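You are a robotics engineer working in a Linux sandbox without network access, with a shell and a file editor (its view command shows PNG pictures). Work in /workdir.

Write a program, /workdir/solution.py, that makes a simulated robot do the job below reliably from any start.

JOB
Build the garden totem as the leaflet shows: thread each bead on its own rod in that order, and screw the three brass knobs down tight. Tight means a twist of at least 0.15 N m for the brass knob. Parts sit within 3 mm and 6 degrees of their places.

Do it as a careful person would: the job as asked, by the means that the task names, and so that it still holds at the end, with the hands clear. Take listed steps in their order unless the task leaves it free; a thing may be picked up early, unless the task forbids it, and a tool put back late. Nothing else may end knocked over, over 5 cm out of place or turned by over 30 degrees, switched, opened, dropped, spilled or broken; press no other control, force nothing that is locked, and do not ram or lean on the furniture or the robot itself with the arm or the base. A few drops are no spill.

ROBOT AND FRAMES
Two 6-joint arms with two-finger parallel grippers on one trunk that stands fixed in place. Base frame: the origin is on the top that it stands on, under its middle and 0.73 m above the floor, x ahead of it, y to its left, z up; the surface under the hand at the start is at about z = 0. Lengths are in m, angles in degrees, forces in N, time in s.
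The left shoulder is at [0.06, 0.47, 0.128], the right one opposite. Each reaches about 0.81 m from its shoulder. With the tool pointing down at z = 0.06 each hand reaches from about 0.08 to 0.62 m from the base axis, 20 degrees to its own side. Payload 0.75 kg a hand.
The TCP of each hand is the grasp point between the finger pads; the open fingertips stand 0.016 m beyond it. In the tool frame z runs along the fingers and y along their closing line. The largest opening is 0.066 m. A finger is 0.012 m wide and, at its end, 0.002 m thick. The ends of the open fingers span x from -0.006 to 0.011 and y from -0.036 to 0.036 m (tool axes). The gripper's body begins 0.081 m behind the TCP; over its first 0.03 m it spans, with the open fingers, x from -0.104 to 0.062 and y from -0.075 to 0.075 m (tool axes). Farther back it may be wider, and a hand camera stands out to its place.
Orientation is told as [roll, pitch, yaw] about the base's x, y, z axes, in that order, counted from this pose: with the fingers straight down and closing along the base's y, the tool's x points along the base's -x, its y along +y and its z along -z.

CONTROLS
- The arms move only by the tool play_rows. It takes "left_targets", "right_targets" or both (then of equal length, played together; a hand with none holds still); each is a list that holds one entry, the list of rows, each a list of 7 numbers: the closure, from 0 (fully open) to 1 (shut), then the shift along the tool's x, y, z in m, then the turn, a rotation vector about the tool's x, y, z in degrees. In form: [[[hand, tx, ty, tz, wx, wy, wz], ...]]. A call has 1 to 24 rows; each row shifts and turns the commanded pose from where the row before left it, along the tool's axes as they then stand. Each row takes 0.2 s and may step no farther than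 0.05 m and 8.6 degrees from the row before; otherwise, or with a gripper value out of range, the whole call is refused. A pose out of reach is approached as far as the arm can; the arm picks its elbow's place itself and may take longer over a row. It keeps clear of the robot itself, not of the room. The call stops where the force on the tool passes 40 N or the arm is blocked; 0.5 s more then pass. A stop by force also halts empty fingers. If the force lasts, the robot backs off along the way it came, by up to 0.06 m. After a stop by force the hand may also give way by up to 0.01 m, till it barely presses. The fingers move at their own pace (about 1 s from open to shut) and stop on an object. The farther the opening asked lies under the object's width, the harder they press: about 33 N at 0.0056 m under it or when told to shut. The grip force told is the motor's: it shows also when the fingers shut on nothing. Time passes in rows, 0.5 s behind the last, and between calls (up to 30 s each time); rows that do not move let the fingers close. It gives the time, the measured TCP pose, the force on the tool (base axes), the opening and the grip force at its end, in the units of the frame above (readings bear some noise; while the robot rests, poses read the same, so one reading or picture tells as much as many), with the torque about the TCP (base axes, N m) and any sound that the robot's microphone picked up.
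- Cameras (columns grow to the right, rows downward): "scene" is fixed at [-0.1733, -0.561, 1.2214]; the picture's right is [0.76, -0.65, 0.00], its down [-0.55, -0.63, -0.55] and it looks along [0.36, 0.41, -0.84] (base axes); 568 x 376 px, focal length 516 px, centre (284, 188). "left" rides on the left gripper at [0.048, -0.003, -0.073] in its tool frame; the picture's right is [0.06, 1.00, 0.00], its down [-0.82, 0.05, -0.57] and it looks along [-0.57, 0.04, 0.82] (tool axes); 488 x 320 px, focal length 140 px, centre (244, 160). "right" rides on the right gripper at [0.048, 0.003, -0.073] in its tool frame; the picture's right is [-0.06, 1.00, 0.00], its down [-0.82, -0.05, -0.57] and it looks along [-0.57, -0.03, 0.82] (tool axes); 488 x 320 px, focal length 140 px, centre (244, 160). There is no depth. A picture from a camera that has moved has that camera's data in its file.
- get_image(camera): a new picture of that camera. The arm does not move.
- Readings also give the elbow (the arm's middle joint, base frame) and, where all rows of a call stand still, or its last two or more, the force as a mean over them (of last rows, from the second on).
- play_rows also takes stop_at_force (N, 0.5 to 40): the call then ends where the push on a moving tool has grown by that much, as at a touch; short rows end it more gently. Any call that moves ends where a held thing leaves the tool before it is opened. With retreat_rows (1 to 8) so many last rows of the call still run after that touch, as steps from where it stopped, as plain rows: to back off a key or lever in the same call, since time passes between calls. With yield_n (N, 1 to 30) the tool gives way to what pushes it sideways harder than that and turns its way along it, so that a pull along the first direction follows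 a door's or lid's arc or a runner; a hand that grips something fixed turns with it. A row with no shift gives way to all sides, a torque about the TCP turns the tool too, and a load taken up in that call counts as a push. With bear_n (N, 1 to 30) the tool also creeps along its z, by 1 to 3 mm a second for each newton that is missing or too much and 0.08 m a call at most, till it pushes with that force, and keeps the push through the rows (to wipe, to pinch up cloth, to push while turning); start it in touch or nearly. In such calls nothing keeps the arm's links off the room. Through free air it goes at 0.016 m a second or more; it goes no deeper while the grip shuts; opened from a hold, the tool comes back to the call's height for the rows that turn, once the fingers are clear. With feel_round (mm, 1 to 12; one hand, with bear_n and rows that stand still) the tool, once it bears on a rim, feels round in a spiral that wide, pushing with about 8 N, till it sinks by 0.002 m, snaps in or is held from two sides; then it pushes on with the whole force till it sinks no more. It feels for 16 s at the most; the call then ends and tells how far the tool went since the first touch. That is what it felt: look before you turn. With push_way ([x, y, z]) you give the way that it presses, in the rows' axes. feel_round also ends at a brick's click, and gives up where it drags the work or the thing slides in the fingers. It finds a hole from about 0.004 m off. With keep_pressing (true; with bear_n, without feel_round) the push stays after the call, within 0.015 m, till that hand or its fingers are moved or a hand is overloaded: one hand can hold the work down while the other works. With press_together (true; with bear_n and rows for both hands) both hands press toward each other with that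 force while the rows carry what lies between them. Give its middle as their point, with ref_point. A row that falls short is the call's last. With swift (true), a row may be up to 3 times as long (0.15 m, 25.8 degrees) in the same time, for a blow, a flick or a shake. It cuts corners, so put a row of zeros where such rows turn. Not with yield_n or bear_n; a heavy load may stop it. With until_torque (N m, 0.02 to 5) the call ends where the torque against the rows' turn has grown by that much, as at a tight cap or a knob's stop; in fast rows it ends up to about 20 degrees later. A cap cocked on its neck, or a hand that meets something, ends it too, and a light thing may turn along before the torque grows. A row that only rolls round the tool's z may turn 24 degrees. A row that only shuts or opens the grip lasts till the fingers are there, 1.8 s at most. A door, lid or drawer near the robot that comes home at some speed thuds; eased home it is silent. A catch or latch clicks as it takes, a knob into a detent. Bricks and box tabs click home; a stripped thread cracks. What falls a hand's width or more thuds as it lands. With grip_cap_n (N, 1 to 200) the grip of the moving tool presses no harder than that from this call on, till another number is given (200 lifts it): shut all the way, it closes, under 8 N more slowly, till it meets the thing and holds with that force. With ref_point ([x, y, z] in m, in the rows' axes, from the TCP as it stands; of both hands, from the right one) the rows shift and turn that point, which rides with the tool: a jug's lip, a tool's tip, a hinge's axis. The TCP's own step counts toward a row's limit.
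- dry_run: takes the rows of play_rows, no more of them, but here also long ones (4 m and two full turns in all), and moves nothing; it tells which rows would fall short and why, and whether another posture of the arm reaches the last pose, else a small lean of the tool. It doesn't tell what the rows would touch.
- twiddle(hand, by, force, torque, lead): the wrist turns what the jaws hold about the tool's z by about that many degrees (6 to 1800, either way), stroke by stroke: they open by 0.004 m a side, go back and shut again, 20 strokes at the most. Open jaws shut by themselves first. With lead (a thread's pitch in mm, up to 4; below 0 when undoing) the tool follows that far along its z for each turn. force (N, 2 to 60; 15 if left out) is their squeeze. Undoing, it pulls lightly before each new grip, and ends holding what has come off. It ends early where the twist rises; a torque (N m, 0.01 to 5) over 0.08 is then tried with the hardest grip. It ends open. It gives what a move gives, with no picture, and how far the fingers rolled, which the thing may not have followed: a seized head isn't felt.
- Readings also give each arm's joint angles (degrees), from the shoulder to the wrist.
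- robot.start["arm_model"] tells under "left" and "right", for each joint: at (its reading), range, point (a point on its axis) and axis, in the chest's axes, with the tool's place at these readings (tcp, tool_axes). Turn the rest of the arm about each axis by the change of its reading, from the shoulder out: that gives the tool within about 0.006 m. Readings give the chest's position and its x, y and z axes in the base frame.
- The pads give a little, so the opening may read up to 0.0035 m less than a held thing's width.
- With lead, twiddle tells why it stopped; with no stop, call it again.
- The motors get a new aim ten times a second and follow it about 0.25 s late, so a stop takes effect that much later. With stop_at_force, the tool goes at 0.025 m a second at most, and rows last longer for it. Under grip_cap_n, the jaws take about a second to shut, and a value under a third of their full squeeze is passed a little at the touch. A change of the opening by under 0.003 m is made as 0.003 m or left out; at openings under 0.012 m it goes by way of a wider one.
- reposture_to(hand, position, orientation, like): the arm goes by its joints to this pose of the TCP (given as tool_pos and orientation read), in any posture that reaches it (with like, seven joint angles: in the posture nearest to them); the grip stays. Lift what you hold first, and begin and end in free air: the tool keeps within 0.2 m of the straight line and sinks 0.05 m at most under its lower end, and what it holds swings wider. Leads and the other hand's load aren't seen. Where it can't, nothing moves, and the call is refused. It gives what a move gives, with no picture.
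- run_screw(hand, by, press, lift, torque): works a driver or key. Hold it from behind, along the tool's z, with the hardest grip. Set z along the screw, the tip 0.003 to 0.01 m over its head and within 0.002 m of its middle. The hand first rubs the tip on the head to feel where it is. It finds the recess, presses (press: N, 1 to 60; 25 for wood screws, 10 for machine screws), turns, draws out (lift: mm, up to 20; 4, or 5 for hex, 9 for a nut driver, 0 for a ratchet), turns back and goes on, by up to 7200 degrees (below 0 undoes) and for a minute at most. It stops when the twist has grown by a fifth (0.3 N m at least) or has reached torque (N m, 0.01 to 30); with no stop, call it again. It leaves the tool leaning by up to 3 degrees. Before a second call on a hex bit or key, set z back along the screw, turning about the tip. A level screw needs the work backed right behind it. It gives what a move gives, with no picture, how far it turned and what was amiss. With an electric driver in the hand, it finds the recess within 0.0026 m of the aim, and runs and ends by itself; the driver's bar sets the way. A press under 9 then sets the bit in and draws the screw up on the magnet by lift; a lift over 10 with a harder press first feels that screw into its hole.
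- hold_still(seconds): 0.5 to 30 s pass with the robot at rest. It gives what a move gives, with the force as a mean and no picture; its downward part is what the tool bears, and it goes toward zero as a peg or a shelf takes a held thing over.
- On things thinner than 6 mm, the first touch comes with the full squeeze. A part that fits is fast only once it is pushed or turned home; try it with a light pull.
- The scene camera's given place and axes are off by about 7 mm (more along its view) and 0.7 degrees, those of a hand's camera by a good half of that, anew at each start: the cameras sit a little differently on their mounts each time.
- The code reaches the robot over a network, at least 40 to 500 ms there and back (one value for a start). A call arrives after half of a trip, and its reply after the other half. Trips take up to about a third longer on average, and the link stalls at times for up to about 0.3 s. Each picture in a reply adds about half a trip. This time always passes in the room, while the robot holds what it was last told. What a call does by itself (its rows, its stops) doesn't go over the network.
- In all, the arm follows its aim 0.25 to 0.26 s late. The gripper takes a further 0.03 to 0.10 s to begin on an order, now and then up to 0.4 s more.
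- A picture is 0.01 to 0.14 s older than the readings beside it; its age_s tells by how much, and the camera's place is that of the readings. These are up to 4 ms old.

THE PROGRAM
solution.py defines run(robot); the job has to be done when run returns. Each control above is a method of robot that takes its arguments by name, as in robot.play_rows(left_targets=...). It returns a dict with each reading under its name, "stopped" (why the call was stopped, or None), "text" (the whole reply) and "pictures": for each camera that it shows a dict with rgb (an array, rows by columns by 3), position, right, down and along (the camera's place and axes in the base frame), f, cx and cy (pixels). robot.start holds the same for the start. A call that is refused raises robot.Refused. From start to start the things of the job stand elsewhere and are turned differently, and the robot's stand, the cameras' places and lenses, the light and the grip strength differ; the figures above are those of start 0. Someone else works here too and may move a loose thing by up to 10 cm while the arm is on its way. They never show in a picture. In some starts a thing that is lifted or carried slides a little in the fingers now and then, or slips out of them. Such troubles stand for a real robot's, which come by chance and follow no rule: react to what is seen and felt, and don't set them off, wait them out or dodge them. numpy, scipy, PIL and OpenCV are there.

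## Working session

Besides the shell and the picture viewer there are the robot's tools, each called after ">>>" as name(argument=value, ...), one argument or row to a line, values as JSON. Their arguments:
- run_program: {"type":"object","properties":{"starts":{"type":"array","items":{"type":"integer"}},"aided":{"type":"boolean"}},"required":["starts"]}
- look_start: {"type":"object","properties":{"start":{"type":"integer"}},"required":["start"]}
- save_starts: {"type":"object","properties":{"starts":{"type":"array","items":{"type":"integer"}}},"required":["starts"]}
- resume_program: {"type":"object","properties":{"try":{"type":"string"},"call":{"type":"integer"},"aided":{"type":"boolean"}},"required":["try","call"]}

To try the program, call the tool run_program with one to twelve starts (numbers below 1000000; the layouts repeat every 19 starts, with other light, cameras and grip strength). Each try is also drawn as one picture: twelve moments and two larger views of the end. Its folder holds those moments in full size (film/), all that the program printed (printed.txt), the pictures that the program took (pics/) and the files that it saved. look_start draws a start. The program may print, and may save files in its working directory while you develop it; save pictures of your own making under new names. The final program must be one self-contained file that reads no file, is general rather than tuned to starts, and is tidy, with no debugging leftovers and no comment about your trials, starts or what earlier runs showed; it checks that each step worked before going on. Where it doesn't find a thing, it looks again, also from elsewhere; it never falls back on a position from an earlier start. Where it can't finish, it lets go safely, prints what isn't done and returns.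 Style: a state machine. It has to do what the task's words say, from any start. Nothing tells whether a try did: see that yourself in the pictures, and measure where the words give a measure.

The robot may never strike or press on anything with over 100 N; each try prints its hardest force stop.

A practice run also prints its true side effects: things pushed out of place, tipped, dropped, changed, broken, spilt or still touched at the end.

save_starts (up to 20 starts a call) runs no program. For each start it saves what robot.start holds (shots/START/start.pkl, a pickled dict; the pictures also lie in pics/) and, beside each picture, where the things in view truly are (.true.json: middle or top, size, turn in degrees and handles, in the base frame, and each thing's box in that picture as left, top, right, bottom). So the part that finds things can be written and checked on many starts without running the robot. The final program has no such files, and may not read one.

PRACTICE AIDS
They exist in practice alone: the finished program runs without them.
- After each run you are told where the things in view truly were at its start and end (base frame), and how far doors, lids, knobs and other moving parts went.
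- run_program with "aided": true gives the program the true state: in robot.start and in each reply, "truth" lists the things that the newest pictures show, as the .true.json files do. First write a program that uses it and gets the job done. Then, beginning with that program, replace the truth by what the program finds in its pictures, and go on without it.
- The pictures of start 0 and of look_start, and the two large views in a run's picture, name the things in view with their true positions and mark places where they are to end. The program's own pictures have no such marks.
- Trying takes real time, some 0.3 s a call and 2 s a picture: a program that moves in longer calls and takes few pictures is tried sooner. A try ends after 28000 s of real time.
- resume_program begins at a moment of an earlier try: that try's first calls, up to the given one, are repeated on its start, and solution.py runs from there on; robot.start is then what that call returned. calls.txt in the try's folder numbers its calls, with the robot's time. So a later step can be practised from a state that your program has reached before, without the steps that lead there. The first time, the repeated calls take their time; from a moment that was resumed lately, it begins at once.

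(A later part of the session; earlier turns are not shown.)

```bash
cd /workdir && cat src/p1_geometry.py && cat src/p3_scene.py
```

```text
"""Build the garden totem: thread sixteen beads on three rods and screw three knobs down tight.

The hand cameras survey the table and calibrate both arms on what they see. A state machine then
takes the parts one by one in the leaflet's order: look, grasp, check, thread or screw, check.
Lengths are in metres and angles in radians, unless a name says degrees.
"""
from collections import Counter
from copy import copy
from dataclasses import dataclass
from itertools import product

import cv2
import numpy as np
from scipy.spatial.transform import Rotation

DEG = np.pi / 180
UP = np.array([0.0, 0.0, 1.0])

# ---------------------------------------------------------------------------------------------
# The kit
# ---------------------------------------------------------------------------------------------

# The leaflet's rods from left to right as seen from the label, each from the bottom up.
LEAFLET = (
    ("green disc", "white round", "brown tapered", "blue disc", "yellow barrel"),
    ("blue barrel", "yellow disc", "green round", "white tapered", "brown disc", "blue round"),
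    ("brown round", "white disc", "blue tapered", "green barrel", "yellow tapered"),
)
RODS = range(len(LEAFLET))
KNOB = "brass knob"
BEADS = [kind for stack in LEAFLET for kind in stack]

BOARD_SIZE = np.array([0.28, 0.76, 0.012])
BASE_SIZE = np.array([0.0886, 0.2288, 0.0295])    # the label lies along the base's -x edge
SHEET_SIZE, SHEET_LEAN = np.array([0.297, 0.42, 0]), 30 * DEG
ROD_PLACES = (0.08, 0.0, -0.08)               # along the base's y
ROD_RADIUS = 0.0028
THREAD = 0.010                                # a rod's length above its last bead
TRAVEL, PITCH = 0.0065, 0.001                 # how far a knob screws down in all, and in a turn


def circle(radius, height, count=32):
    angle = np.arange(count) * 2 * np.pi / count
    return np.stack([radius * np.cos(angle), radius * np.sin(angle), np.full(count, height)], 1)


class Shape:
    """A convex solid of revolution about z, given by (radius, height) corners in millimetres.

    The last corner is the rim of its flat face; hole is the rim of the hole in that face.
    """

    def __init__(self, corners, hole, symmetric=True):
        corners = np.array(corners) / 1000
        self.symmetric, self.face, self.hole = symmetric, corners[-1], np.array(hole) / 1000
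        self.corners = np.r_[corners, corners * [1, -1]] if symmetric else corners
        self.points = np.concatenate([circle(*corner) for corner in self.corners])
        self.radius, self.half = self.corners.max(0)

    def extent(self, cosine):
        """How far the solid reaches in a direction that has this cosine to its axis."""
        return (self.corners @ [np.sqrt(np.maximum(0.0, 1 - cosine ** 2)), cosine]).max(0)


SHAPES = {
    "disc": Shape([(26, 3.8), (12.1, 8.5)], (3.45, 6.5)),
    "round": Shape([(17.3, 5), (9.2, 14)], (3.45, 12)),
    "tapered": Shape([(21.5, 3.1), (9.1, 11.4)], (3.45, 9.4)),
    "barrel": Shape([(15, 5), (13.6, 13)], (3.45, 11)),
    "knob": Shape([(2, 11), (5.5, 10.1), (9, 7.9), (11.4, 5.2), (12.5, 2.5), (12.4, -11)], (4.2, -11),
                  symmetric=False),
}


def shape_of(kind):
    return SHAPES[kind.split()[1]]


def stack_height(kinds):
    return sum(2 * shape_of(kind).half for kind in kinds)


# ---------------------------------------------------------------------------------------------
# Rotations and the arms' kinematics (all of it works on stacks of poses as well)
# ---------------------------------------------------------------------------------------------

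SIDES = {"left": 1, "right": -1}
SHOULDERS = {side: np.array([0.06, 0.47 * sign, 0.128]) for side, sign in SIDES.items()}
UPPER_ARM, FOREARM, HAND, ELBOW_OFFSET = 0.3059, 0.3, 0.1998, 11.22 * DEG
TOOL_DOWN = np.diag([-1.0, 1.0, -1.0])
LEAST_BEND = 8 * DEG                          # a straighter elbow does not follow its aims


def unit(vector):
    return vector / (np.linalg.norm(vector, axis=-1, keepdims=True) + 1e-12)


def angle_between(a, b):
    return np.arccos(np.clip(np.sum(unit(a) * unit(b), axis=-1), -1, 1))


def turn(axis, angle):
    """Rotation about axis 0 (x), 1 (y) or 2 (z)."""
    i, j = (axis + 1) % 3, (axis + 2) % 3
    matrix = np.zeros(np.shape(angle) + (3, 3))
    matrix[..., axis, axis] = 1
    matrix[..., i, i] = matrix[..., j, j] = np.cos(angle)
    matrix[..., j, i] = np.sin(angle)
    matrix[..., i, j] = -matrix[..., j, i]
    return matrix


def rotation(vector):
    return cv2.Rodrigues(np.asarray(vector, float))[0]


def rotation_vector(matrix):
    return Rotation.from_matrix(matrix).as_rotvec()


def swing(start, end):
    """The shortest rotation that takes one direction to another."""
    return rotation(unit(np.cross(start, end) + [1e-9, 0, 0]) * angle_between(start, end))


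def hand_pose(azimuth, lean, roll=0.0):
    """Fingers down, leaning towards the azimuth; a positive lean has the camera underneath."""
    return turn(2, azimuth) @ turn(1, np.pi - lean) @ turn(2, roll)


def forward(side, joints):
    """TCP position and tool axes at these joint angles."""
    q = np.moveaxis(np.asarray(joints), -1, 0)
    waist = turn(2, q[0])
    forearm = waist @ turn(1, q[1] + q[2])
    axes = forearm @ turn(2, q[3]) @ turn(1, q[4]) @ turn(2, q[5])
    upper = waist @ turn(1, q[1] + ELBOW_OFFSET)
    links = UPPER_ARM * upper[..., 2] + FOREARM * forearm[..., 2] + HAND * axes[..., 2]
    return SHOULDERS[side] + links, axes


def inverse(side, position, axes, least_bend=3 * DEG):
    """Elbow-up joint angles for a pose; out of reach, the elbow comes out with the least bend."""
    x, y, z = np.moveaxis(position - HAND * axes[..., 2] - SHOULDERS[side], -1, 0)
    cosine = (x * x + y * y + z * z - UPPER_ARM ** 2 - FOREARM ** 2) / (2 * UPPER_ARM * FOREARM)
    bend = np.arccos(np.clip(cosine, -1, np.cos(least_bend)))
    waist = np.arctan2(y, x)
    upper = np.arctan2(np.hypot(x, y), z) - np.arctan2(FOREARM * np.sin(bend),
                                                       UPPER_ARM + FOREARM * np.cos(bend))
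    wrist = np.swapaxes(turn(2, waist) @ turn(1, upper + bend), -1, -2) @ axes
    return np.stack([waist, upper - ELBOW_OFFSET, bend + ELBOW_OFFSET,
                     np.arctan2(wrist[..., 1, 2], wrist[..., 0, 2]),
                     np.arccos(np.clip(wrist[..., 2, 2], -1, 1)),
                     np.arctan2(wrist[..., 2, 1], -wrist[..., 2, 0])], -1)


def joint_twists(side, joints):
    """Columns that tell how each joint moves the hand: shift at the origin, then turn."""
    q = joints
    waist = turn(2, q[0])
    forearm = waist @ turn(1, q[1] + q[2])
    hand = forearm @ turn(2, q[3]) @ turn(1, q[4])
    elbow = SHOULDERS[side] + UPPER_ARM * (waist @ turn(1, q[1] + ELBOW_OFFSET))[:, 2]
    wrist = elbow + FOREARM * forearm[:, 2]
    axes = np.array([UP, waist[:, 1], waist[:, 1], forearm[:, 2], hand[:, 1], hand[:, 2]])
    points = np.array([SHOULDERS[side]] * 2 + [elbow] + [wrist] * 3)
    return np.r_[np.cross(points, axes).T, axes.T]


# ---------------------------------------------------------------------------------------------
# Finding the things on the table
# ---------------------------------------------------------------------------------------------

GLAZES = ("green", "blue", "brown", "yellow", "white")
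FLAT = [0.05, 0.05, 0.0007, 0.3 * DEG, 0.3 * DEG, 0.1]     # spreads of a part that sits flat
FREE = [0.05, 0.05, 0.006, 0.4, 0.4, 0.4]                  # and of one that may lie anyhow
SEEN = 0.3                                                 # agreement that shows a thing is there


def grid(xs, ys, height):
    return np.stack([*np.meshgrid(xs, ys, indexing="ij"), np.full((len(xs), len(ys)), height)], -1)


def learn_wood(views):
    """Take each camera's colour for the board, whose middle lies straight ahead of the robot."""
    points = grid(np.arange(0.24, 0.44, 0.01), np.arange(-0.3, 0.31, 0.01), BOARD_SIZE[2])
    for calibration in {view.calibration for view in views}:
        colours = [view.sample(view.project(points)[0])[view.sees(points, view.bare, 0)]
                   for view in views if view.calibration is calibration]
        logs = np.log(np.concatenate(colours) + 4)
        light = logs.mean(1, keepdims=True)
        calibration.wood = np.median(logs - light, 0) + np.median(light)


def blobs(view):
    """Patches of a part's size in a glaze that stands out, as (glaze, pixel, height)."""
    tint = view.tint(cv2.GaussianBlur(view.rgb, (0, 0), 0.6))
    for glaze in GLAZES[:-1]:
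        mask = ((MATERIALS[glaze](*tint) > 0.5) & (view.bare < 0)).astype(np.uint8)
        for outline in cv2.findContours(mask, cv2.RETR_EXTERNAL, cv2.CHAIN_APPROX_SIMPLE)[0]:
            moments = cv2.moments(cv2.convexHull(outline))
            if moments["m00"] >= 6:
                pixel = np.array([moments["m10"], moments["m01"]]) / moments["m00"]
                depth = view.project(view.on_level(pixel, 0.023))[1]
                area = moments["m00"] * (depth / view.focal) ** 2 / np.linalg.norm(view.rays(pixel))
                if 0.012 < 2 * np.sqrt(area / np.pi) < 0.07:
                    yield glaze, pixel, 0.023


def holes(view):
    """Dark pits in a bare clay face, as (the glaze round it or else "barrel", pixel, height)."""
    light = cv2.GaussianBlur(np.log(view.rgb[..., 0] + 20), (0, 0), 0.8)
    pits = (light == cv2.erode(light, np.ones((7, 7)))) & (view.bare < 0)
    pits &= cv2.blur(light, (9, 9)) - light > 0.08
    for pixel in np.argwhere(pits)[:, ::-1].astype(float):
        rings = view.on_level(pixel, 0.031) + [circle(0.0075, 0), circle(0.015, -0.003)]
        face, body = np.moveaxis(view.tint(view.sample(view.project(rings)[0])), 1, 0)
        depth = np.sort(face[2])[1] - view.tint(view.sample(pixel[None, None]))[2].item()
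        if depth > 0.25 and MATERIALS["wood"](*face).mean() > 0.4:
            share, glaze = max((MATERIALS[glaze](*body).mean(), glaze) for glaze in GLAZES)
            yield glaze if share > 0.4 else "barrel", pixel, 0.031


def sightings(view):
    return [(word, pixel, height) for word, pixel, height in (*blobs(view), *holes(view))
            if within_sight(view, view.on_level(pixel, height))]


def within_sight(view, point):
    sight = view.position - point
    return np.linalg.norm(sight) < 0.48 and unit(sight)[2] > 0.45 and -0.1 < point[0] < 0.8


def align_views(views):
    """A first calibration: the joint offsets that bring all sightings of a part together."""
    seen = [(view, word, pixel, height) for view in views for word, pixel, height in sightings(view)
            if view.on_level(pixel, height)[0] < 0.47]
    alike = np.array([[a[0] is not b[0] and a[1] == b[1] for b in seen] for a in seen])
    calibrations = list(dict.fromkeys(view.calibration for view in views))
    stiffness = np.concatenate([c.joints.spread for c in calibrations]) ** -2.0
    for blur in np.geomspace(0.02, 0.004, 10):
        motions = {view: joint_twists(view.calibration.side, view.joints) for view in views}
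        points, jacobian = np.zeros((len(seen), 2)), np.zeros((len(seen), 2, len(stiffness)))
        for k, (view, _, pixel, height) in enumerate(seen):
            point, ray = view.on_level(pixel, height), view.rays(pixel)
            moves = motions[view][:3] + np.cross(motions[view][3:].T, point).T
            slot = 6 * calibrations.index(view.calibration)
            points[k] = point[:2]
            jacobian[k, :, slot:slot + 6] = moves[:2] - np.outer(ray[:2] / ray[2], moves[2])
        bonds = alike * np.exp(-np.sum((points[:, None] - points) ** 2, 2) / (2 * blur ** 2))
        bonds /= np.sqrt(np.outer(bonds.sum(1) + 1, bonds.sum(1) + 1)) * blur ** 2
        springs = np.diag(bonds.sum(1)) - bonds
        pull = -stiffness * np.concatenate([c.joints.value for c in calibrations])
        matrix = np.diag(stiffness)
        for axis in range(2):
            matrix += jacobian[:, axis].T @ springs @ jacobian[:, axis]
            pull -= jacobian[:, axis].T @ springs @ points[:, axis]
        for calibration, step in zip(calibrations, np.linalg.solve(matrix, pull).reshape(-1, 6)):
            calibration.joints.shift(step)
        for view in views:
            view.place()


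def overlay(views, points, material):
    """How well each point of a grid suits a material, mostly by the nearest views of it."""
    total, weights = 0, 1e-3
    for view in views:
        weight = view.sees(points, view.bare, 0) / np.sum((points - view.position) ** 2, -1) ** 2
        suits = MATERIALS[material](*view.tint(view.sample(view.project(points)[0])))
        total, weights = total + weight * suits, weights + weight
    return (total / weights).astype(np.float32)


def find_rectangle(views, material, size, height):
    """The place and axes of the level rectangle that best stands out as this material."""
    cell = 0.005
    points = grid(np.arange(0.05, 0.62, cell), np.arange(-0.55, 0.55, cell), height)
    suits = overlay(views, points, material)
    span = np.arange(-int(size[1] / cell * 0.7), int(size[1] / cell * 0.7) + 1) * cell
    best = []
    for yaw in np.arange(-90, 90, 4) * DEG:
        outside = (abs(grid(span, span, 0) @ turn(2, yaw)) - size / 2)[..., :2].max(-1)
        inner, rim = outside < 0, (outside >= 0) & (outside < 0.025)
        kernel = (inner / inner.sum() - rim / rim.sum()).astype(np.float32)
        match = cv2.filter2D(suits, -1, kernel, borderType=cv2.BORDER_REPLICATE)
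        best.append((match.max(), yaw, match.argmax()))
    _, yaw, cell_index = max(best)
    return points.reshape(-1, 3)[cell_index], turn(2, yaw)


def best_views(views, point, count):
    """Near views that show a point, from directions as different as there are."""
    views = [view for view in views if within_sight(view, point)
             and view.sees(point + circle(0.015, 0, 4), view.bare, 0).all()]
    chosen = []

    def cost(view):
        sight = view.position - point
        repeats = sum(np.exp(-angle_between(sight, c.position - point) / 0.3) for c in chosen)
        return np.linalg.norm(sight) * (1 + repeats)

    while views and len(chosen) < count:
        chosen.append(min(views, key=cost))
        views.remove(chosen[-1])
    return chosen


def seeds(views, base):
    """Places at which several sightings agree, each with a word of the kinds it may be."""
    seen = {}
    for view in views:
        for word, pixel, height in sightings(view):
            height += BASE_SIZE[2] * (base.inside(view.on_level(pixel, height + BASE_SIZE[2])) > 0)
            seen.setdefault(word, []).append(view.on_level(pixel, height)[:2])
    for word, points in seen.items():
        points = np.array(points)
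        while len(points):
            apart = np.linalg.norm(points[:, None] - points, axis=2)
            middle = np.exp(-(apart / 0.008) ** 2).sum(1).argmax()
            group = points[apart[middle] < 0.011]
            place = np.r_[group.mean(0), 0.02]
            if len(group) >= min(2, len(best_views(views, place, 3)) / 2):
                yield word, place
            points = points[apart[middle] > 0.019]


def lying_axes(kind):
    """The ways other than flat in which a kind may come to rest."""
    ways = ([(45, range(0, 360, 60)), (90, range(0, 360, 60)), (135, range(0, 360, 60)), (180, [0])]
            if kind == KNOB else [(35, range(0, 360, 90)), (90, range(0, 180, 45))])
    return [turn(2, azimuth * DEG) @ turn(1, tilt * DEG) @ UP
            for tilt, azimuths in ways for azimuth in azimuths]


class Scene:
    """Where everything is. Loose parts are those that still have to go on a rod."""

    def __init__(self, views, stacks):
        learn_wood(views)
        adjust([Fingers(np.zeros(3))], views[::2], (20, 10, 5), calibrate=True)
        for view in views:
            view.place()
        align_views(views)
        place, axes = find_rectangle(views, "wood", BOARD_SIZE, BOARD_SIZE[2])
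        self.board = Board(place, axes, [0.02, 0.02, 0, 0, 0, 0.05])
        adjust([self.board], views, (6, 3))
        self.leaflet = max((self.try_leaflet(across, views[::2]) for across in (-0.06, -0.02, 0.02, 0.06)),
                           key=lambda leaflet: agreement(leaflet, views[::2]))
        self.loose, self.mistakes = [], []
        self.find_base(views, stacks)
        self.find_parts(views)
        self.refine(views)

    def try_leaflet(self, across, views):
        """Fit the leaflet, which stands behind the board, from a guess of how far to the left."""
        leaflet = Leaflet(self.board.world(BOARD_SIZE * [0.5, 0, -1] + [0.04, across, 0]),
                          self.board.axes @ turn(1, SHEET_LEAN - np.pi / 2),
                          [0.02, 0.03, 0.001, 0.003, 0.01, 0.06])
        adjust([leaflet], views, (14, 8, 5, 3))
        return leaflet

    def refine(self, views):
        """Fit all things and both calibrations together."""
        beads = [part for part in self.loose if part.kind != KNOB]
        adjust([self.board, self.base, *beads, Fingers(np.zeros(3))], views, (4, 3, 2),
               self.bodies(), calibrate=True)
        adjust([self.leaflet], views, (3, 2), self.bodies())
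        for part in self.loose:
            self.settle(part, best_views(views, part.position, 5))

    def missing(self, view):
        """The kinds that are neither loose nor on a rod, nor in the hand that took this view."""
        known = [part.kind for part in [*self.loose, view.load] if part] + sum(self.base.stacks, [])
        return list((Counter(BEADS + [KNOB] * len(LEAFLET)) - Counter(known)).elements())

    def bodies(self, without=None):
        return [body for body in [self.base, *self.loose] if body is not without]

    def ground(self, point):
        return max(self.board.ground(point), self.base.ground(point))

    def find_base(self, views, stacks):
        """Look for the base, and tell its front by the label."""
        height = BOARD_SIZE[2] + BASE_SIZE[2]
        base = Base(*find_rectangle(views, "slate", BASE_SIZE, height), [[] for _ in RODS])
        adjust([base], views, (5, 3))
        label = grid(np.linspace(0.027, 0.038, 4), np.linspace(-0.04, 0.04, 12), 0)
        back, front = (overlay(views, base.world(label * sign), "dark").mean() for sign in (1, -1))
        self.base = Base(base.position, base.axes @ turn(2, np.pi * (front > back)), stacks)

    def follow_base(self, views):
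        """Fit the base anew near where it stood; False, and no change, if it is not found there."""
        fits, others = [], self.bodies(without=self.base)
        for x, y, yaw in [(0, 0, 0), *product((-0.007, 0.007), (-0.007, 0.007), (-0.07, 0.07))]:
            base = self.base.levelled()
            base.shift(np.array([x, y, 0, 0, 0, yaw]))
            for reaches in ((9, 5), (3, 2)):
                adjust([base], views, reaches, [base, *others])
            fits.append((agreement(base, views, [base, *others]), base))
            if fits[-1][0] > 1.5 * SEEN:
                break
        score, base = max(fits, key=lambda fit: fit[0])
        self.base = base if score > SEEN else self.base
        return score > SEEN

    def follow_rod(self, rod, view):
        """Move the base by the little that brings a rod's end to where a close view shows it."""
        end = Rod(self.base, rod, [0.001, 0.001, 0.0002, 0, 0, 0])
        adjust([end], [view], (2, 2), [self.base])
        self.base.position = self.base.position + end.position - self.base.tip(rod)
        return agreement(end, [view], [self.base]) > SEEN / 2

    def topmost(self, rod, view, rise=0.0, doubt=0.004):
        """The part that a rod should bear last, about so far above its seat, as a view shows it."""
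        seated = self.base.threaded(rod)[-1]
        rest = Base(self.base.position, self.base.axes, self.base.stacks)
        rest.stacks[rod] = rest.stacks[rod][:-1]
        view = view.behind([rest] if seated.kind != KNOB else [])
        part = Part(seated.kind, seated.position + rise * UP, UP, [0.001, 0.001, doubt, 0, 0, 0])
        adjust([part], [view], (8, 4, 2))
        near = np.linalg.norm(part.position - seated.position - rise * UP) < 0.008
        return part if near and agreement(part, [view]) > 0.8 * SEEN else None

    def gap_below(self, knob, rod, view):
        """How high a held knob is over a rod's beads, which may have come up with it or not."""
        mouth, fits = view.from_tool(knob.position - knob.shape.half * knob.axis), []
        gap = mouth - self.base.top(rod)
        for lift in (0 * UP, gap - TRAVEL * UP):
            beads = [Part(bead.kind, bead.position + lift, UP, [0.002, 0.002, 0.004, 0, 0, 0])
                     for bead in self.base.threaded(rod)[-2:]]
            wide = max(beads, key=lambda bead: bead.shape.radius)
            adjust([wide], [view], (6, 3, 2), beads)
            fits.append((agreement(wide, [view], beads), (gap - lift - wide.value[:3])[2]))
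        return max(fits)[1]

    def try_part(self, kind, place, axis, views, close=False):
        """Fit one kind at a place; gives the merit of the fit, and the part."""
        part = Part(kind, place, axis, FREE[:3] + [0, 0, 0])
        part.position[2] = self.ground(place) + part.shape.extent(-axis[2])
        adjust([part], views, (10, 5) if close else ())
        part.loosen(FREE)
        adjust([part], views, (4, 3, 2))
        clearance = part.position[2] - part.shape.extent(-part.axis[2])
        resting = -0.006 < clearance < max(self.ground(place), BOARD_SIZE[2]) + 0.008
        near = np.hypot(*(part.position - place)[:2]) < 0.02
        return merit(part, views) if resting and near else -1.0, part

    def find_parts(self, views, lying=True):
        """Look for the kinds that are missing, and take the best fits as loose parts."""
        wanted, tried = self.missing(views[-1]), []
        views = [view.behind(self.base.parts) for view in views]

        def overlaps(place, radius):
            return any(np.hypot(*(place - part.position)[:2]) < 0.7 * (radius + part.shape.radius)
                       for part in self.loose)

        places = [(word, place, best_views(views, place, 3)) for word, place in seeds(views, self.base)
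                  if self.leaflet.local(place)[2] > 0 or abs(self.leaflet.local(place)[1]) > 0.22]
        for upright, enough in ((True, 0.07), (False, -0.005))[:1 + lying]:
            for (word, place, near), kind in product(places, sorted(set(wanted))):
                suits = word in kind.replace("brass", "yellow")
                if suits and near and not overlaps(place, 0.005):
                    tried += [self.try_part(kind, place, axis, near)
                              for axis in ([UP] if upright else lying_axes(kind))]
            tried.sort(key=lambda trial: -trial[0] * (1 - 0.2 * ramp(trial[1].tilt, 0.3, 0.8)))
            for score, part in tried:
                mistaken = any(kind == part.kind and np.linalg.norm(place - part.position) < 0.01
                               for kind, place in self.mistakes) and score < 0.05
                if (score > enough and part.kind in wanted and not mistaken
                        and not overlaps(part.position, part.shape.radius)):
                    wanted.remove(part.kind)
                    self.loose.append(part)
                    self.settle(part, best_views(views, part.position, 5))

    def settle(self, part, views, reaches=(3, 2)):
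        """Set a part flat on what it stands on if it is nearly so, and fit it again."""
        edge = min(abs(slab.inside(part.position)) for slab in (self.board, self.base))
        flat = part.tilt < (25 if edge > part.shape.radius else 8) * DEG
        if flat:
            part.axes = np.eye(3)
            part.position = np.r_[part.position[:2], self.ground(part.position) + part.shape.half]
        part.loosen(FLAT if flat else FREE)
        adjust([part], views, reaches, self.bodies(without=part))

    def follow_part(self, part, views):
        """Fit a loose part anew from where it lay; False, and no change, if it is not found there."""
        before = copy(part)
        part.loosen(FLAT if part.tilt < 2 * DEG else [0.05, 0.05, 0.001, 0.05, 0.05, 0.05])
        adjust([part], views, (8, 4, 2), self.bodies(without=part))
        found = agreement(part, views, self.bodies(without=part)) > 0.7 * SEEN
        if not found:
            part.position, part.axes = before.position, before.axes
        return found

    def recognise(self, part, views):
        """Learn from close views how a part lies; if it is not there, it is loose no more."""
        views = [view.behind(self.base.parts) for view in views]
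        score, best = max((self.try_part(part.kind, part.position, axis, views, close=True)
                           for axis in [UP, part.axis, *lying_axes(part.kind)]),
                          key=lambda trial: trial[0])
        if score < 0.01:
            self.loose.remove(part)
            self.mistakes.append((part.kind, part.position))
            return False
        part.position, part.axes = best.position, best.axes
        self.settle(part, views)
        return True

    def in_doubt(self, part, views):
        """Whether views that should show a loose part well fail to."""
        views, others, trial = best_views(views, part.position, 3), self.bodies(part), copy(part)
        if evidence(part, views, others)[1] < 4 * part.shape.radius:
            return False
        trial.loosen([0.004, 0.004, 0.001, 0, 0, 0])
        adjust([trial], views, (4, 2), others)
        return agreement(trial, views, others) < SEEN / 2

    def review(self, views, thorough=False):
        """Look for the parts that are missing or not where they were; True if any was found."""
        doubted = [part for part in self.loose if self.in_doubt(part, views)]
        self.loose = [part for part in self.loose if part not in doubted]
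        count = len(self.loose)
        if self.missing(views[-1]):
            self.find_parts(views, lying=thorough)
        found = len(self.loose) > count
        for part in doubted:
            self.loose += [part] if part.kind in self.missing(views[-1]) else []
        return found
```

```bash
cd /workdir && cat src/p5_plan.py; cat x5.txt
```

```text
# ---------------------------------------------------------------------------------------------
# Planning poses and ways
# ---------------------------------------------------------------------------------------------

JOINT_RANGE = np.array([[-75.3, -95, 20, -120, 20, -165], [75.3, 66, 144, 120, 123.5, 165]]) * DEG
WRIST_RANGE = 260 * DEG                       # of the wrist's bend and roll together
AZIMUTHS = np.arange(24)[:, None] * 15 * DEG
HOVER = 0.006                                 # a part's height over a rod before it goes on
BACK_OFF = 0.06                               # how far from a grasp the hand stops to look

# Poses of the left hand, which the right hand mirrors: x, y, z, and azimuth and lean in degrees.
PARKED = (0.26, 0.45, 0.26, 0, 0)
TOUR = ((0.22, 0.30, 0.23, 0, 0), (0.39, 0.30, 0.23, 0, 0), (0.40, 0.12, 0.26, 0, 8),
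        (0.26, 0.10, 0.26, 0, 0), (0.24, 0.14, 0.26, 35, 25), (0.28, 0.22, 0.23, 70, 35),
        (0.38, 0.18, 0.25, 105, 25), (0.40, 0.04, 0.26, 50, 20), (0.32, 0.30, 0.16, 60, 10),
        (0.22, 0.33, 0.14, -50, 10))

# Boxes round the hand, in millimetres along the tool's axes: from x, |y|, z, to x, |y|, z, and the
# room that each has to keep. For the fingers, y counts from the pad.
FINGER_BOXES = np.array([[-4, 0, 10, 10, 4, 16, 1], [-8, 0, 0, 13, 8, 10, 2],
                         [-14, 0, -16, 16, 15, 0, 4], [-25, 0, -45, 21, 30, -16, 5],
                         [-30, 0, -80, 22, 38, -45, 5]]) / 1000
BODY_BOXES = np.array([[-37, 0, -105, 37, 40, -80, 6], [-37, 40, -105, 37, 78, -75, 7],
                       [37, 0, -115, 68, 25, -62, 7], [-122, 0, -145, 40, 35, -92, 8],
                       [-45, 0, -245, 45, 45, -145, 10]]) / 1000


def station(side, x, y, z, azimuth, lean):
    sign = SIDES[side]
    return inverse(side, np.array([x, sign * y, z]), hand_pose(-sign * azimuth * DEG, lean * DEG))


def hand_boxes(gap, load=None):
    boxes = np.r_[FINGER_BOXES + np.array([0, 1, 0, 0, 1, 0, 0]) * gap / 2, BODY_BOXES]
    if load is None:
        return boxes
    low, high = (load.position + sign * load.shape.extent(sign * load.axis) for sign in (-1, 1))
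    return np.r_[boxes, [[low[0], 0, low[2], *high, 0.002]]]


def box_corners(boxes):
    picks = np.array(list(product((0, 3), (1, 4), (2, 5))))
    return np.concatenate([boxes[:, picks], boxes[:, picks] * [1, -1, 1]], 1)


def backwards(axes):
    """The direction from which the hand comes to a grasp: between its own axis and the vertical."""
    return unit(UP - axes[..., 2])


def upright(load):
    """Hand axes that stand a held part upright, one for each azimuth."""
    return turn(2, AZIMUTHS[:, 0]) @ swing(TOOL_DOWN @ load.axis, UP) @ TOOL_DOWN


@dataclass
class Plan:
    """A pose for one hand, with a part that it holds or is to hold at a point in the room."""
    cost: float
    side: str = None
    axes: np.ndarray = None
    point: np.ndarray = None
    load: Part = None
    gap: float = None         # the opening for which there is room
    on_rod: bool = False

    def __bool__(self):
        return bool(np.isfinite(self.cost))

    def joints(self, point):
        return inverse(self.side, point - self.axes @ self.load.position, self.axes, LEAST_BEND)

    @property
    def way_out(self):
        return BACK_OFF * backwards(self.axes)


def cheapest(plans):
    return min(plans, key=lambda plan: plan.cost, default=Plan(np.inf))


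class Planner:
    """Chooses poses and ways that the arms reach and that keep clear of all in the scene.

    In a tight place, slack gives up that much of the room that is otherwise kept.
    """

    def __init__(self, scene, arms, slack=0.0):
        self.scene, self.arms, self.base, self.slack = scene, arms, scene.base, slack
        self.tips = np.array([self.base.tip(rod) for rod in RODS])
        balls = [(*point, ROD_RADIUS) for rod in RODS
                 for point in np.linspace(self.base.top(rod), self.tips[rod] - ROD_RADIUS * UP, 14)]
        for part in scene.loose + self.base.parts:
            ring = max(part.shape.radius - part.shape.half, 0.003)
            balls += [(*point, part.shape.half)
                      for point in part.world(circle(ring, 0, int(ring / 0.0016) + 2))]
        self.balls = np.array(balls)

    def opening(self, part, spare):
        return min(WIDEST, 2 * part.shape.radius + max(spare - 2 * self.slack, 0.008))

    def headroom(self, points):
        """How far points are from the table and the slabs, the leaflet and the robot's stands."""
        x, y, z = np.moveaxis(points, -1, 0)
        up, across, off = np.moveaxis(self.scene.leaflet.local(points), -1, 0)
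        sheet = np.maximum.reduce([off, abs(across) - SHEET_SIZE[1] / 2, up - SHEET_SIZE[0]])
        beside = abs(y - self.scene.board.position[1]) - BOARD_SIZE[1] / 2
        shoulder = np.hypot(x - SHOULDERS["left"][0], abs(y) - SHOULDERS["left"][1])
        return np.minimum.reduce([
            z, self.scene.board.distance(points), self.base.distance(points), sheet - 0.004,
            np.maximum(0.13 - beside, z - 0.06), np.hypot(x, y) - 0.06,
            np.maximum(shoulder - 0.07, z - 0.2)])

    def tip_room(self, positions, axes, gap):
        corners = box_corners(hand_boxes(gap)[:1])[0]
        return self.headroom(positions[..., None, :] + corners @ np.swapaxes(axes, -1, -2)).min(-1)

    def room(self, side, joints, gap, load=None):
        """For each pose, the spare room round each piece of the hand and round the forearm."""
        positions, axes = forward(side, joints)
        boxes = hand_boxes(gap, load)
        corners = positions[:, None] + box_corners(boxes).reshape(-1, 3) @ np.swapaxes(axes, 1, 2)
        fixed = self.headroom(corners).reshape(len(joints), len(boxes), 16).min(2)

        local = (self.balls[:, :3] - positions[:, None]) @ axes
        local[..., 1] = abs(local[..., 1])
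        pose, ball = np.nonzero((abs(local - [-0.03, 0, -0.09]) < [0.125, 0.11, 0.16]).all(2))
        near = local[pose, ball, None]
        outside = np.maximum(np.maximum(boxes[:, :3] - near, near - boxes[:, 3:6]), 0)
        loose = np.full(fixed.shape, 0.06)
        np.minimum.at(loose, pose, np.linalg.norm(outside, axis=2) - self.balls[ball, 3:])

        wrists = positions - HAND * axes[..., 2]
        along = (turn(2, joints[:, 0]) @ turn(1, joints[:, 1] + joints[:, 2]))[..., 2]
        apart = np.linspace(wrists, wrists - FOREARM * along, 11)[:, :, None] - self.tips
        apart[..., 2] = np.maximum(apart[..., 2], 0)
        rods = np.linalg.norm(apart, axis=3).min((0, 2)) - 0.055
        return np.c_[fixed - boxes[:, 6], loose - boxes[:, 6], rods] + self.slack

    def strain(self, side, joints):
        """A cost that grows towards the ends of the joints' ranges and is infinite beyond them."""
        q, elbow = joints - self.arms[side].calibration.joints.value, joints[..., 2]
        inside = ((q > JOINT_RANGE[0]) & (q < JOINT_RANGE[1])).all(-1)
        inside &= (q[..., 4] + abs(q[..., 5]) < WRIST_RANGE) & (elbow > JOINT_RANGE[0, 2])
        cost = 0.5 * np.exp((JOINT_RANGE[0, 2] - elbow) / (10 * DEG))
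        return np.where(inside, cost + 0.03 * q[..., 5] ** 2 + 0.1 * q[..., 3] ** 2, np.inf)

    def assess(self, side, positions, axes, way_out, gap, cost, load=None, most=120):
        """Add the costs of poses, and of the way out of them, to what they cost so far."""
        stops = [inverse(side, positions + share * way_out, axes) for share in (0, 0.5, 1)]
        cost = cost + np.maximum(self.strain(side, stops[0]), self.strain(side, stops[2]))
        order = np.argsort(cost)[:np.isfinite(cost).sum()]
        for first in range(0, len(order), most):
            batch = order[first:first + most]
            if cost[batch[0]] > cost[order[:first]].min(initial=np.inf) + 1:
                cost[order[first:]] = np.inf
                break
            for joints in stops if np.any(way_out) else stops[:1]:
                room = self.room(side, joints[batch], gap, load)
                crowding = 0.15 * np.exp(-np.maximum(room, 0) / 0.004).sum(1)
                cost[batch] += np.where(room.min(1, initial=1) < 0, np.inf, crowding)
                batch = batch[np.isfinite(cost[batch])]
        return cost

    def route(self, arm, goal):
        """The corners of a short and clear way to these joint angles."""
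        side, legs = arm.side, {}

        def lifts(joints):
            position, axes = forward(side, joints)
            low, high = (position + UP * max(level - position[2], 0.02) for level in (0.13, 0.25))
            inward = high + 0.2 * (SHOULDERS[side] - position) * [1, 1, 0] + 0.02 * UP
            swung = joints - [0, 18 * DEG, 0, 0, 0, 0]
            return [*inverse(side, np.array([low, high, inward]), axes, 15 * DEG), swung]

        def leg(a, b):
            if (a, b) not in legs:
                steps = step_count(side, nodes[a], nodes[b], 0.015, 7 * DEG)
                path = np.linspace(nodes[a], nodes[b], int(steps) + 2)
                room = self.room(side, path, arm.gap, arm.load).min(1)
                cost = 0.15 + 0.02 * steps + np.exp(-room / 0.004)[1:-1].sum()
                legs[a, b] = cost if room.min() > min(ends.min(), 0) - 0.002 else np.inf
            return legs[a, b]

        nodes = [arm.joints, *lifts(arm.joints), goal, *lifts(goal), station(side, *PARKED)]
        ends = self.room(side, np.array([arm.joints, goal]), arm.gap, arm.load)
        usable = np.isfinite(self.strain(side, np.array(nodes)))
        ways = ([], [1], [2], [1, 2], [3], [1, 3], [4], [1, 4])
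        best, best_cost = None, np.inf
        for hub, out, back in product(([], [10]), ways, ways):
            vias = out + hub + [via + 5 for via in back[::-1]]
            cost = 0 if usable[vias].all() else np.inf
            for a, b in zip([0] + vias, vias + [5]):
                cost += leg(a, b) if cost + 0.15 + len(hub) < best_cost else np.inf
            if cost < best_cost:
                best, best_cost = vias + [5], cost
        if best is None:
            raise Interrupted("there is no clear way")
        return [nodes[k] for k in best]

    def viewpoint(self, arm, points, near, taken=(), steep=1.0):
        """Joint angles for a close picture of the first point that shows the others as well.

        The camera keeps away from the views already taken, and the pose keeps to the joint angles
        near; steep says how much it is to look from above.
        """
        poses = hand_pose(AZIMUTHS, np.array([-12, 0, 15, 30]) * DEG).reshape(-1, 3, 3)
        spots = np.array(list(product((-70, -35, 0, 30, 45), (-50, 0, 50), (40, 65, 110)))) / 1000
        positions = points[0] - (spots @ np.swapaxes(poses, 1, 2)).reshape(-1, 3)
        axes, view = np.repeat(poses, len(spots), 0), arm.last_view()
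        seen = view.sees(view.from_tool((points - positions[:, None]) @ axes), view.bare, 0)
        sight = positions + axes @ arm.calibration.camera_position - points[0]
        cost = (4 * (1 - seen.mean(1)) + np.linalg.norm(sight, axis=1) / 0.07
                + steep * angle_between(sight, UP)
                + 0.6 * np.linalg.norm(inverse(arm.side, positions, axes) - near, axis=1))
        for other in taken:
            cost += 3 * np.exp(-angle_between(sight, other.position - points[0]) / 0.5)
        cost[~seen[:, 0] | (positions[:, 2] < 0.06)] = np.inf
        cost = self.assess(arm.side, positions, axes, 0.0, arm.gap + 0.01, cost, arm.load)
        if not np.isfinite(cost.min()):
            raise Interrupted("there is no place to look from")
        return inverse(arm.side, positions[cost.argmin()], axes[cost.argmin()])

    def screwing(self, side, tip, margin=0.003):
        """A pose for turning a knob on a tip or a margin beside it: upright, or nearly so."""
        leans = np.r_[[0 * UP], circle(1.5 * DEG, 0, 8), circle(3 * DEG, 0, 8)]
        axes = Rotation.from_rotvec(leans).as_matrix() @ hand_pose(-SIDES[side], 0)
        joints = inverse(side, tip + circle(margin, 0.024, 8), axes[:, None])
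        cost = self.strain(side, joints).max(1) + np.linalg.norm(leans, axis=1) / DEG
        return Plan(cost.min(), side, axes[cost.argmin()])

    def reaches(self, base, margin):
        """Whether each rod of a base has an arm that can screw there, with a margin to spare."""
        return all(any(self.screwing(side, base.tip(rod), margin) for side in SIDES) for rod in RODS)

    def screwing_side(self, rod):
        plan = cheapest(self.screwing(side, self.tips[rod]) for side in SIDES)
        return plan.side if plan else None

    def mounting(self, side, load, rod):
        """The best pose in which to let a held part go on its rod."""
        slant, half, top = angle_between(load.axis, -UP), load.shape.half, self.base.top(rod)
        axes = self.base.level @ upright(load)
        if load.kind == KNOB:
            axes = swing(-UP, self.screwing(side, self.tips[rod]).axes[:, 2]) @ axes
            true = slant < 6 * DEG and abs(load.position[0]) < 0.003 and load.position[2] > 0
            falls, allowed = np.array([THREAD]), true and side == self.screwing_side(rod)
        else:
            highest = max(np.linalg.norm(self.tips[rod] - top) - 0.02, 0.003)
            falls = np.minimum([0.003, 0.018, 0.03, 0.04, 0.05, 0.057, 0.064], highest)
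            allowed = slant < 38 * DEG
        if not allowed:
            return Plan(np.inf)
        axes, falls = np.tile(axes, (len(falls), 1, 1)), np.repeat(falls, len(AZIMUTHS))
        points = top + np.outer(falls + half, self.base.axes[:, 2])
        positions, gap = points - axes @ load.position, self.opening(load, 0.009)
        joints = inverse(side, positions, axes)
        detour = np.linalg.norm(joints - self.arms[side].joints, axis=1)
        if load.kind == KNOB:                 # the wrist is wound back for a long first stroke
            detour = 7 * abs(joints[:, 5] + 140 * DEG)
        cost = self.assess(side, positions, axes, self.tips[rod] + (HOVER + half) * UP - points, gap,
                           (falls / 0.06) ** 2 + (slant / (25 * DEG)) ** 2 + 0.15 * detour)
        return Plan(cost.min(), side, axes[cost.argmin()], points[cost.argmin()], load, gap, True)

    def spots(self, shape, side, rod):
        """Free places on the board in this arm's reach, and how badly each suits the rod's arm."""
        board, balls = self.scene.board, self.balls
        points = grid(np.arange(0.14, 0.52, 0.02), np.arange(-0.4, 0.41, 0.02), board.position[2])
        points = points.reshape(-1, 3)
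        free = (np.linalg.norm(points[:, None, :2] - balls[:, :2], axis=2) - balls[:, 3]).min(1)
        free = np.minimum(free, -self.base.inside(points) - 0.02) - shape.radius
        reach, next_reach = (np.linalg.norm((points - SHOULDERS[arm])[:, :2], axis=1)
                             for arm in (side, self.screwing_side(rod) or side))
        cost = (2 * np.exp(-free / 0.02) + 9 * ramp(next_reach, 0.52, 0.62)
                + ramp(reach, 0.45, 0.7) + ramp(-reach, -0.32, -0.2))
        cost[(np.minimum(free, board.inside(points) - shape.radius) < 0.012) | (reach > 0.68)] = np.inf
        best = np.argsort(cost)[:60:2]
        return points[best], cost[best]

    def relay(self, side, load, rod):
        """The best pose in which to stand a held part on the board, for a new grasp."""
        spots, spot_costs = self.spots(load.shape, side, rod)
        standing, gap = upright(load), self.opening(load, 0.01)
        slant = angle_between(load.axis, -UP)
        tilts = np.unique(np.minimum(np.array([0, 10, 20, 30, 75, 90, 100, 180]) * DEG, slant))
        eases = np.outer(tilts, unit(np.cross(standing[..., 2], -UP))).reshape(-1, 3)
        axes = Rotation.from_rotvec(eases).as_matrix() @ np.tile(standing, (len(tilts), 1, 1))
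        axes = axes[axes[:, 2, 2] < -np.cos(55 * DEG)]
        tops = axes @ load.axis
        tilts = angle_between(tops, UP)
        towards = unit((SHOULDERS[side] - spots) * [1, 1, 0]) @ unit(tops * [1, 1, 0]).T
        lying = 4.5 - towards + 5 * (abs(tilts - 85 * DEG) > 20 * DEG)
        cost = spot_costs[:, None] + np.where(tilts < 40 * DEG, tilts / (15 * DEG), lying)
        points = (spots[:, None] + np.outer(load.shape.extent(-tops[:, 2]), UP)).reshape(-1, 3)
        axes = np.tile(axes, (len(spots), 1, 1))
        clear = self.tip_room(points - axes @ load.position, axes, gap)
        points[:, 2] += np.maximum(0.0025 - clear, 0.0005)
        cost = self.assess(side, points - axes @ load.position, axes, BACK_OFF * backwards(axes),
                           gap, cost.ravel() + 3)
        return Plan(cost.min(), side, axes[cost.argmin()], points[cost.argmin()], load, gap)

    def delivery(self, side, load, rod):
        return self.mounting(side, load, rod) or self.relay(side, load, rod)

    def grasps(self, side, part):
        """One hand's best grasp for each way in which the part may come to lie in it."""
        top = part.axis * (-1 if part.shape.symmetric and part.axis[2] < 0 else 1)
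        poses = hand_pose(AZIMUTHS, np.arange(-140, 141, 7) * DEG).reshape(-1, 3, 3)
        axes = turn(2, np.arctan2(top[1], top[0])) @ turn(1, angle_between(top, UP)) @ poses
        axes = np.r_[axes, poses] if part.tilt > 8 * DEG else axes
        axes = axes[axes[:, 2, 2] < -np.cos(52 * DEG)]
        tops = top @ axes
        tops *= np.where(part.shape.symmetric & (tops[:, 2:] > 0), -1, 1)

        offsets = np.outer(np.linspace(0.004, 0.0135, 11), UP)
        offsets = offsets[5:] if part.kind == KNOB else offsets + [0.003, 0, 0]
        gap, places = self.opening(part, 0.018), part.position - offsets @ np.swapaxes(axes, 1, 2)
        clear = np.minimum(*(self.tip_room(places, axes[:, None], width)
                             for width in (gap, 2 * part.shape.radius)))
        clear = clear + self.slack > min(part.shape.half / 4, 0.003)
        offsets = offsets[clear.argmax(1)]
        cost = (np.where(clear.any(1), 0, np.inf) + 0.7 * ramp(offsets[:, 2], 0.009, 0.0135)
                + 6 * abs(tops[:, 1]) + abs(axes[:, 2, 1]) + 0.8 * angle_between(tops, -UP)
                + 0.3 * (1 + axes[:, 2, 2]))
        positions = part.position - (axes @ offsets[..., None])[..., 0]
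        cost = self.assess(side, positions, axes, BACK_OFF * backwards(axes), gap, cost, most=400)
        best = {}
        for k in np.argsort(cost)[:np.isfinite(cost).sum()]:
            best.setdefault(tuple((tops[k] * 9).round()), k)
        return [Plan(cost[k], side, axes[k], part.position, Part(part.kind, offsets[k], tops[k]), gap)
                for k in best.values()]

    def grasp(self, part, rod, shunned=()):
        """The grasp that gets a part best to its rod; it differs from shunned ones if it can."""
        plans = [plan for side in SIDES for plan in self.grasps(side, part)]
        for plan, other in product(plans, shunned):
            plan.cost += 2 * np.exp(-np.linalg.norm(plan.axes - other.axes) / 0.4
                                    - np.linalg.norm(plan.point - other.point) / 0.03)
        best = Plan(np.inf)
        for plan in sorted(plans, key=lambda plan: plan.cost)[:18]:
            if plan.cost < best.cost:
                plan.cost += self.delivery(plan.side, plan.load, rod).cost
                best = cheapest([best, plan])
        return best

    def pull(self):
        """A grip on an end rod, and a short pull on it that brings all rods within reach."""
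        base, load, pulls = self.base, Part(KNOB, [0.003, 0, 0.005]), []
        loose = self.balls[base.inside(self.balls[:, :3]) < 0]
        for length, rod, azimuth in product(np.arange(0.01, 0.13, 0.01), (0, 2), AZIMUTHS[:, 0]):
            pull = length * turn(2, azimuth)[:, 0]
            moved = base.dragged(rod, pull)
            sliding = self.scene.board.inside(np.r_[base.far_feet(rod), moved.far_feet(rod)])
            room = (-moved.inside(loose[:, :3]) - loose[:, 3]).min(initial=1)
            bare = self.tips[rod, 2] - base.top(rod)[2] > 0.037
            if bare and min(sliding.min(), room) > 0.004 and self.reaches(moved, 0.021):
                pulls.append((length + 0.06 * np.exp(-room / 0.02), rod, pull))
        axes = hand_pose(AZIMUTHS, np.array([25, 35, 43, 50]) * DEG).reshape(-1, 3, 3)
        for _, rod, pull in sorted(pulls, key=lambda option: option[0]):
            point, plans = base.top(rod) + 0.022 * UP, []
            positions = point - axes @ load.position
            for side in SIDES:
                cost = self.strain(side, inverse(side, positions + 1.2 * pull + 0.03 * UP, axes))
                cost = self.assess(side, positions, axes, BACK_OFF * backwards(axes), 0.024, cost)
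                plans.append(Plan(cost.min(), side, axes[cost.argmin()], point, load, 0.024))
            if cheapest(plans):
                return cheapest(plans), rod, pull
        raise Interrupted("the base cannot be pulled within reach")
np.set_printoptions(precision=1)
def m1(v): return "(%.1f %.1f %.1f)" % tuple(np.asarray(v) * 1000)
def experiment(self):
    arm = self.arm
    _aim(self)
    plan, load, tip = self.plan, arm.load, self.base.tip(self.rod)
    mouth = load.position - load.shape.half * load.axis
    def see(label):
        v = arm.look(); b = copy(self.base); b.loosen([0.005, 0.005, 0, 0, 0, 0]); adjust([b], [v], (4, 2, 2), [b])
        t = self.base.threaded(self.rod)[-1]; p = Part(t.kind, t.position, UP, [0.005, 0.005, 0, 0, 0, 0]); adjust([p], [v], (4, 2, 2))
        print("  ", label, "p%d" % CUR["pics"], arm.joints / DEG, "at", m1(arm.point(mouth) - tip), "base", m1(b.value[:3]), "bead", m1(p.value[:3]))
    see("aim")
    for turned in (0, -90, -180):
        axes = turn(2, turned * DEG) @ plan.axes
        T = tip + np.array([-2, -1.5, 0]) / 1000
        self.go(inverse(arm.side, tip + 0.029 * UP - axes @ load.position, axes)); see("above")
        arm.move(mouth, T + HOVER * UP, axes, step=0.004); see("hover")
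        arm.centre(mouth, T, 0.0004); see("centre")
        arm.move(mouth, T - 0.012 * UP, step=0.003, free=False); see("down")
        arm.move(mouth, T + 0.010 * UP, step=0.004, free=False); see("up")
        arm.move(mouth, T + 0.020 * UP, step=0.004, free=False)
_aim = Job.aim
Job.aim = experiment
```

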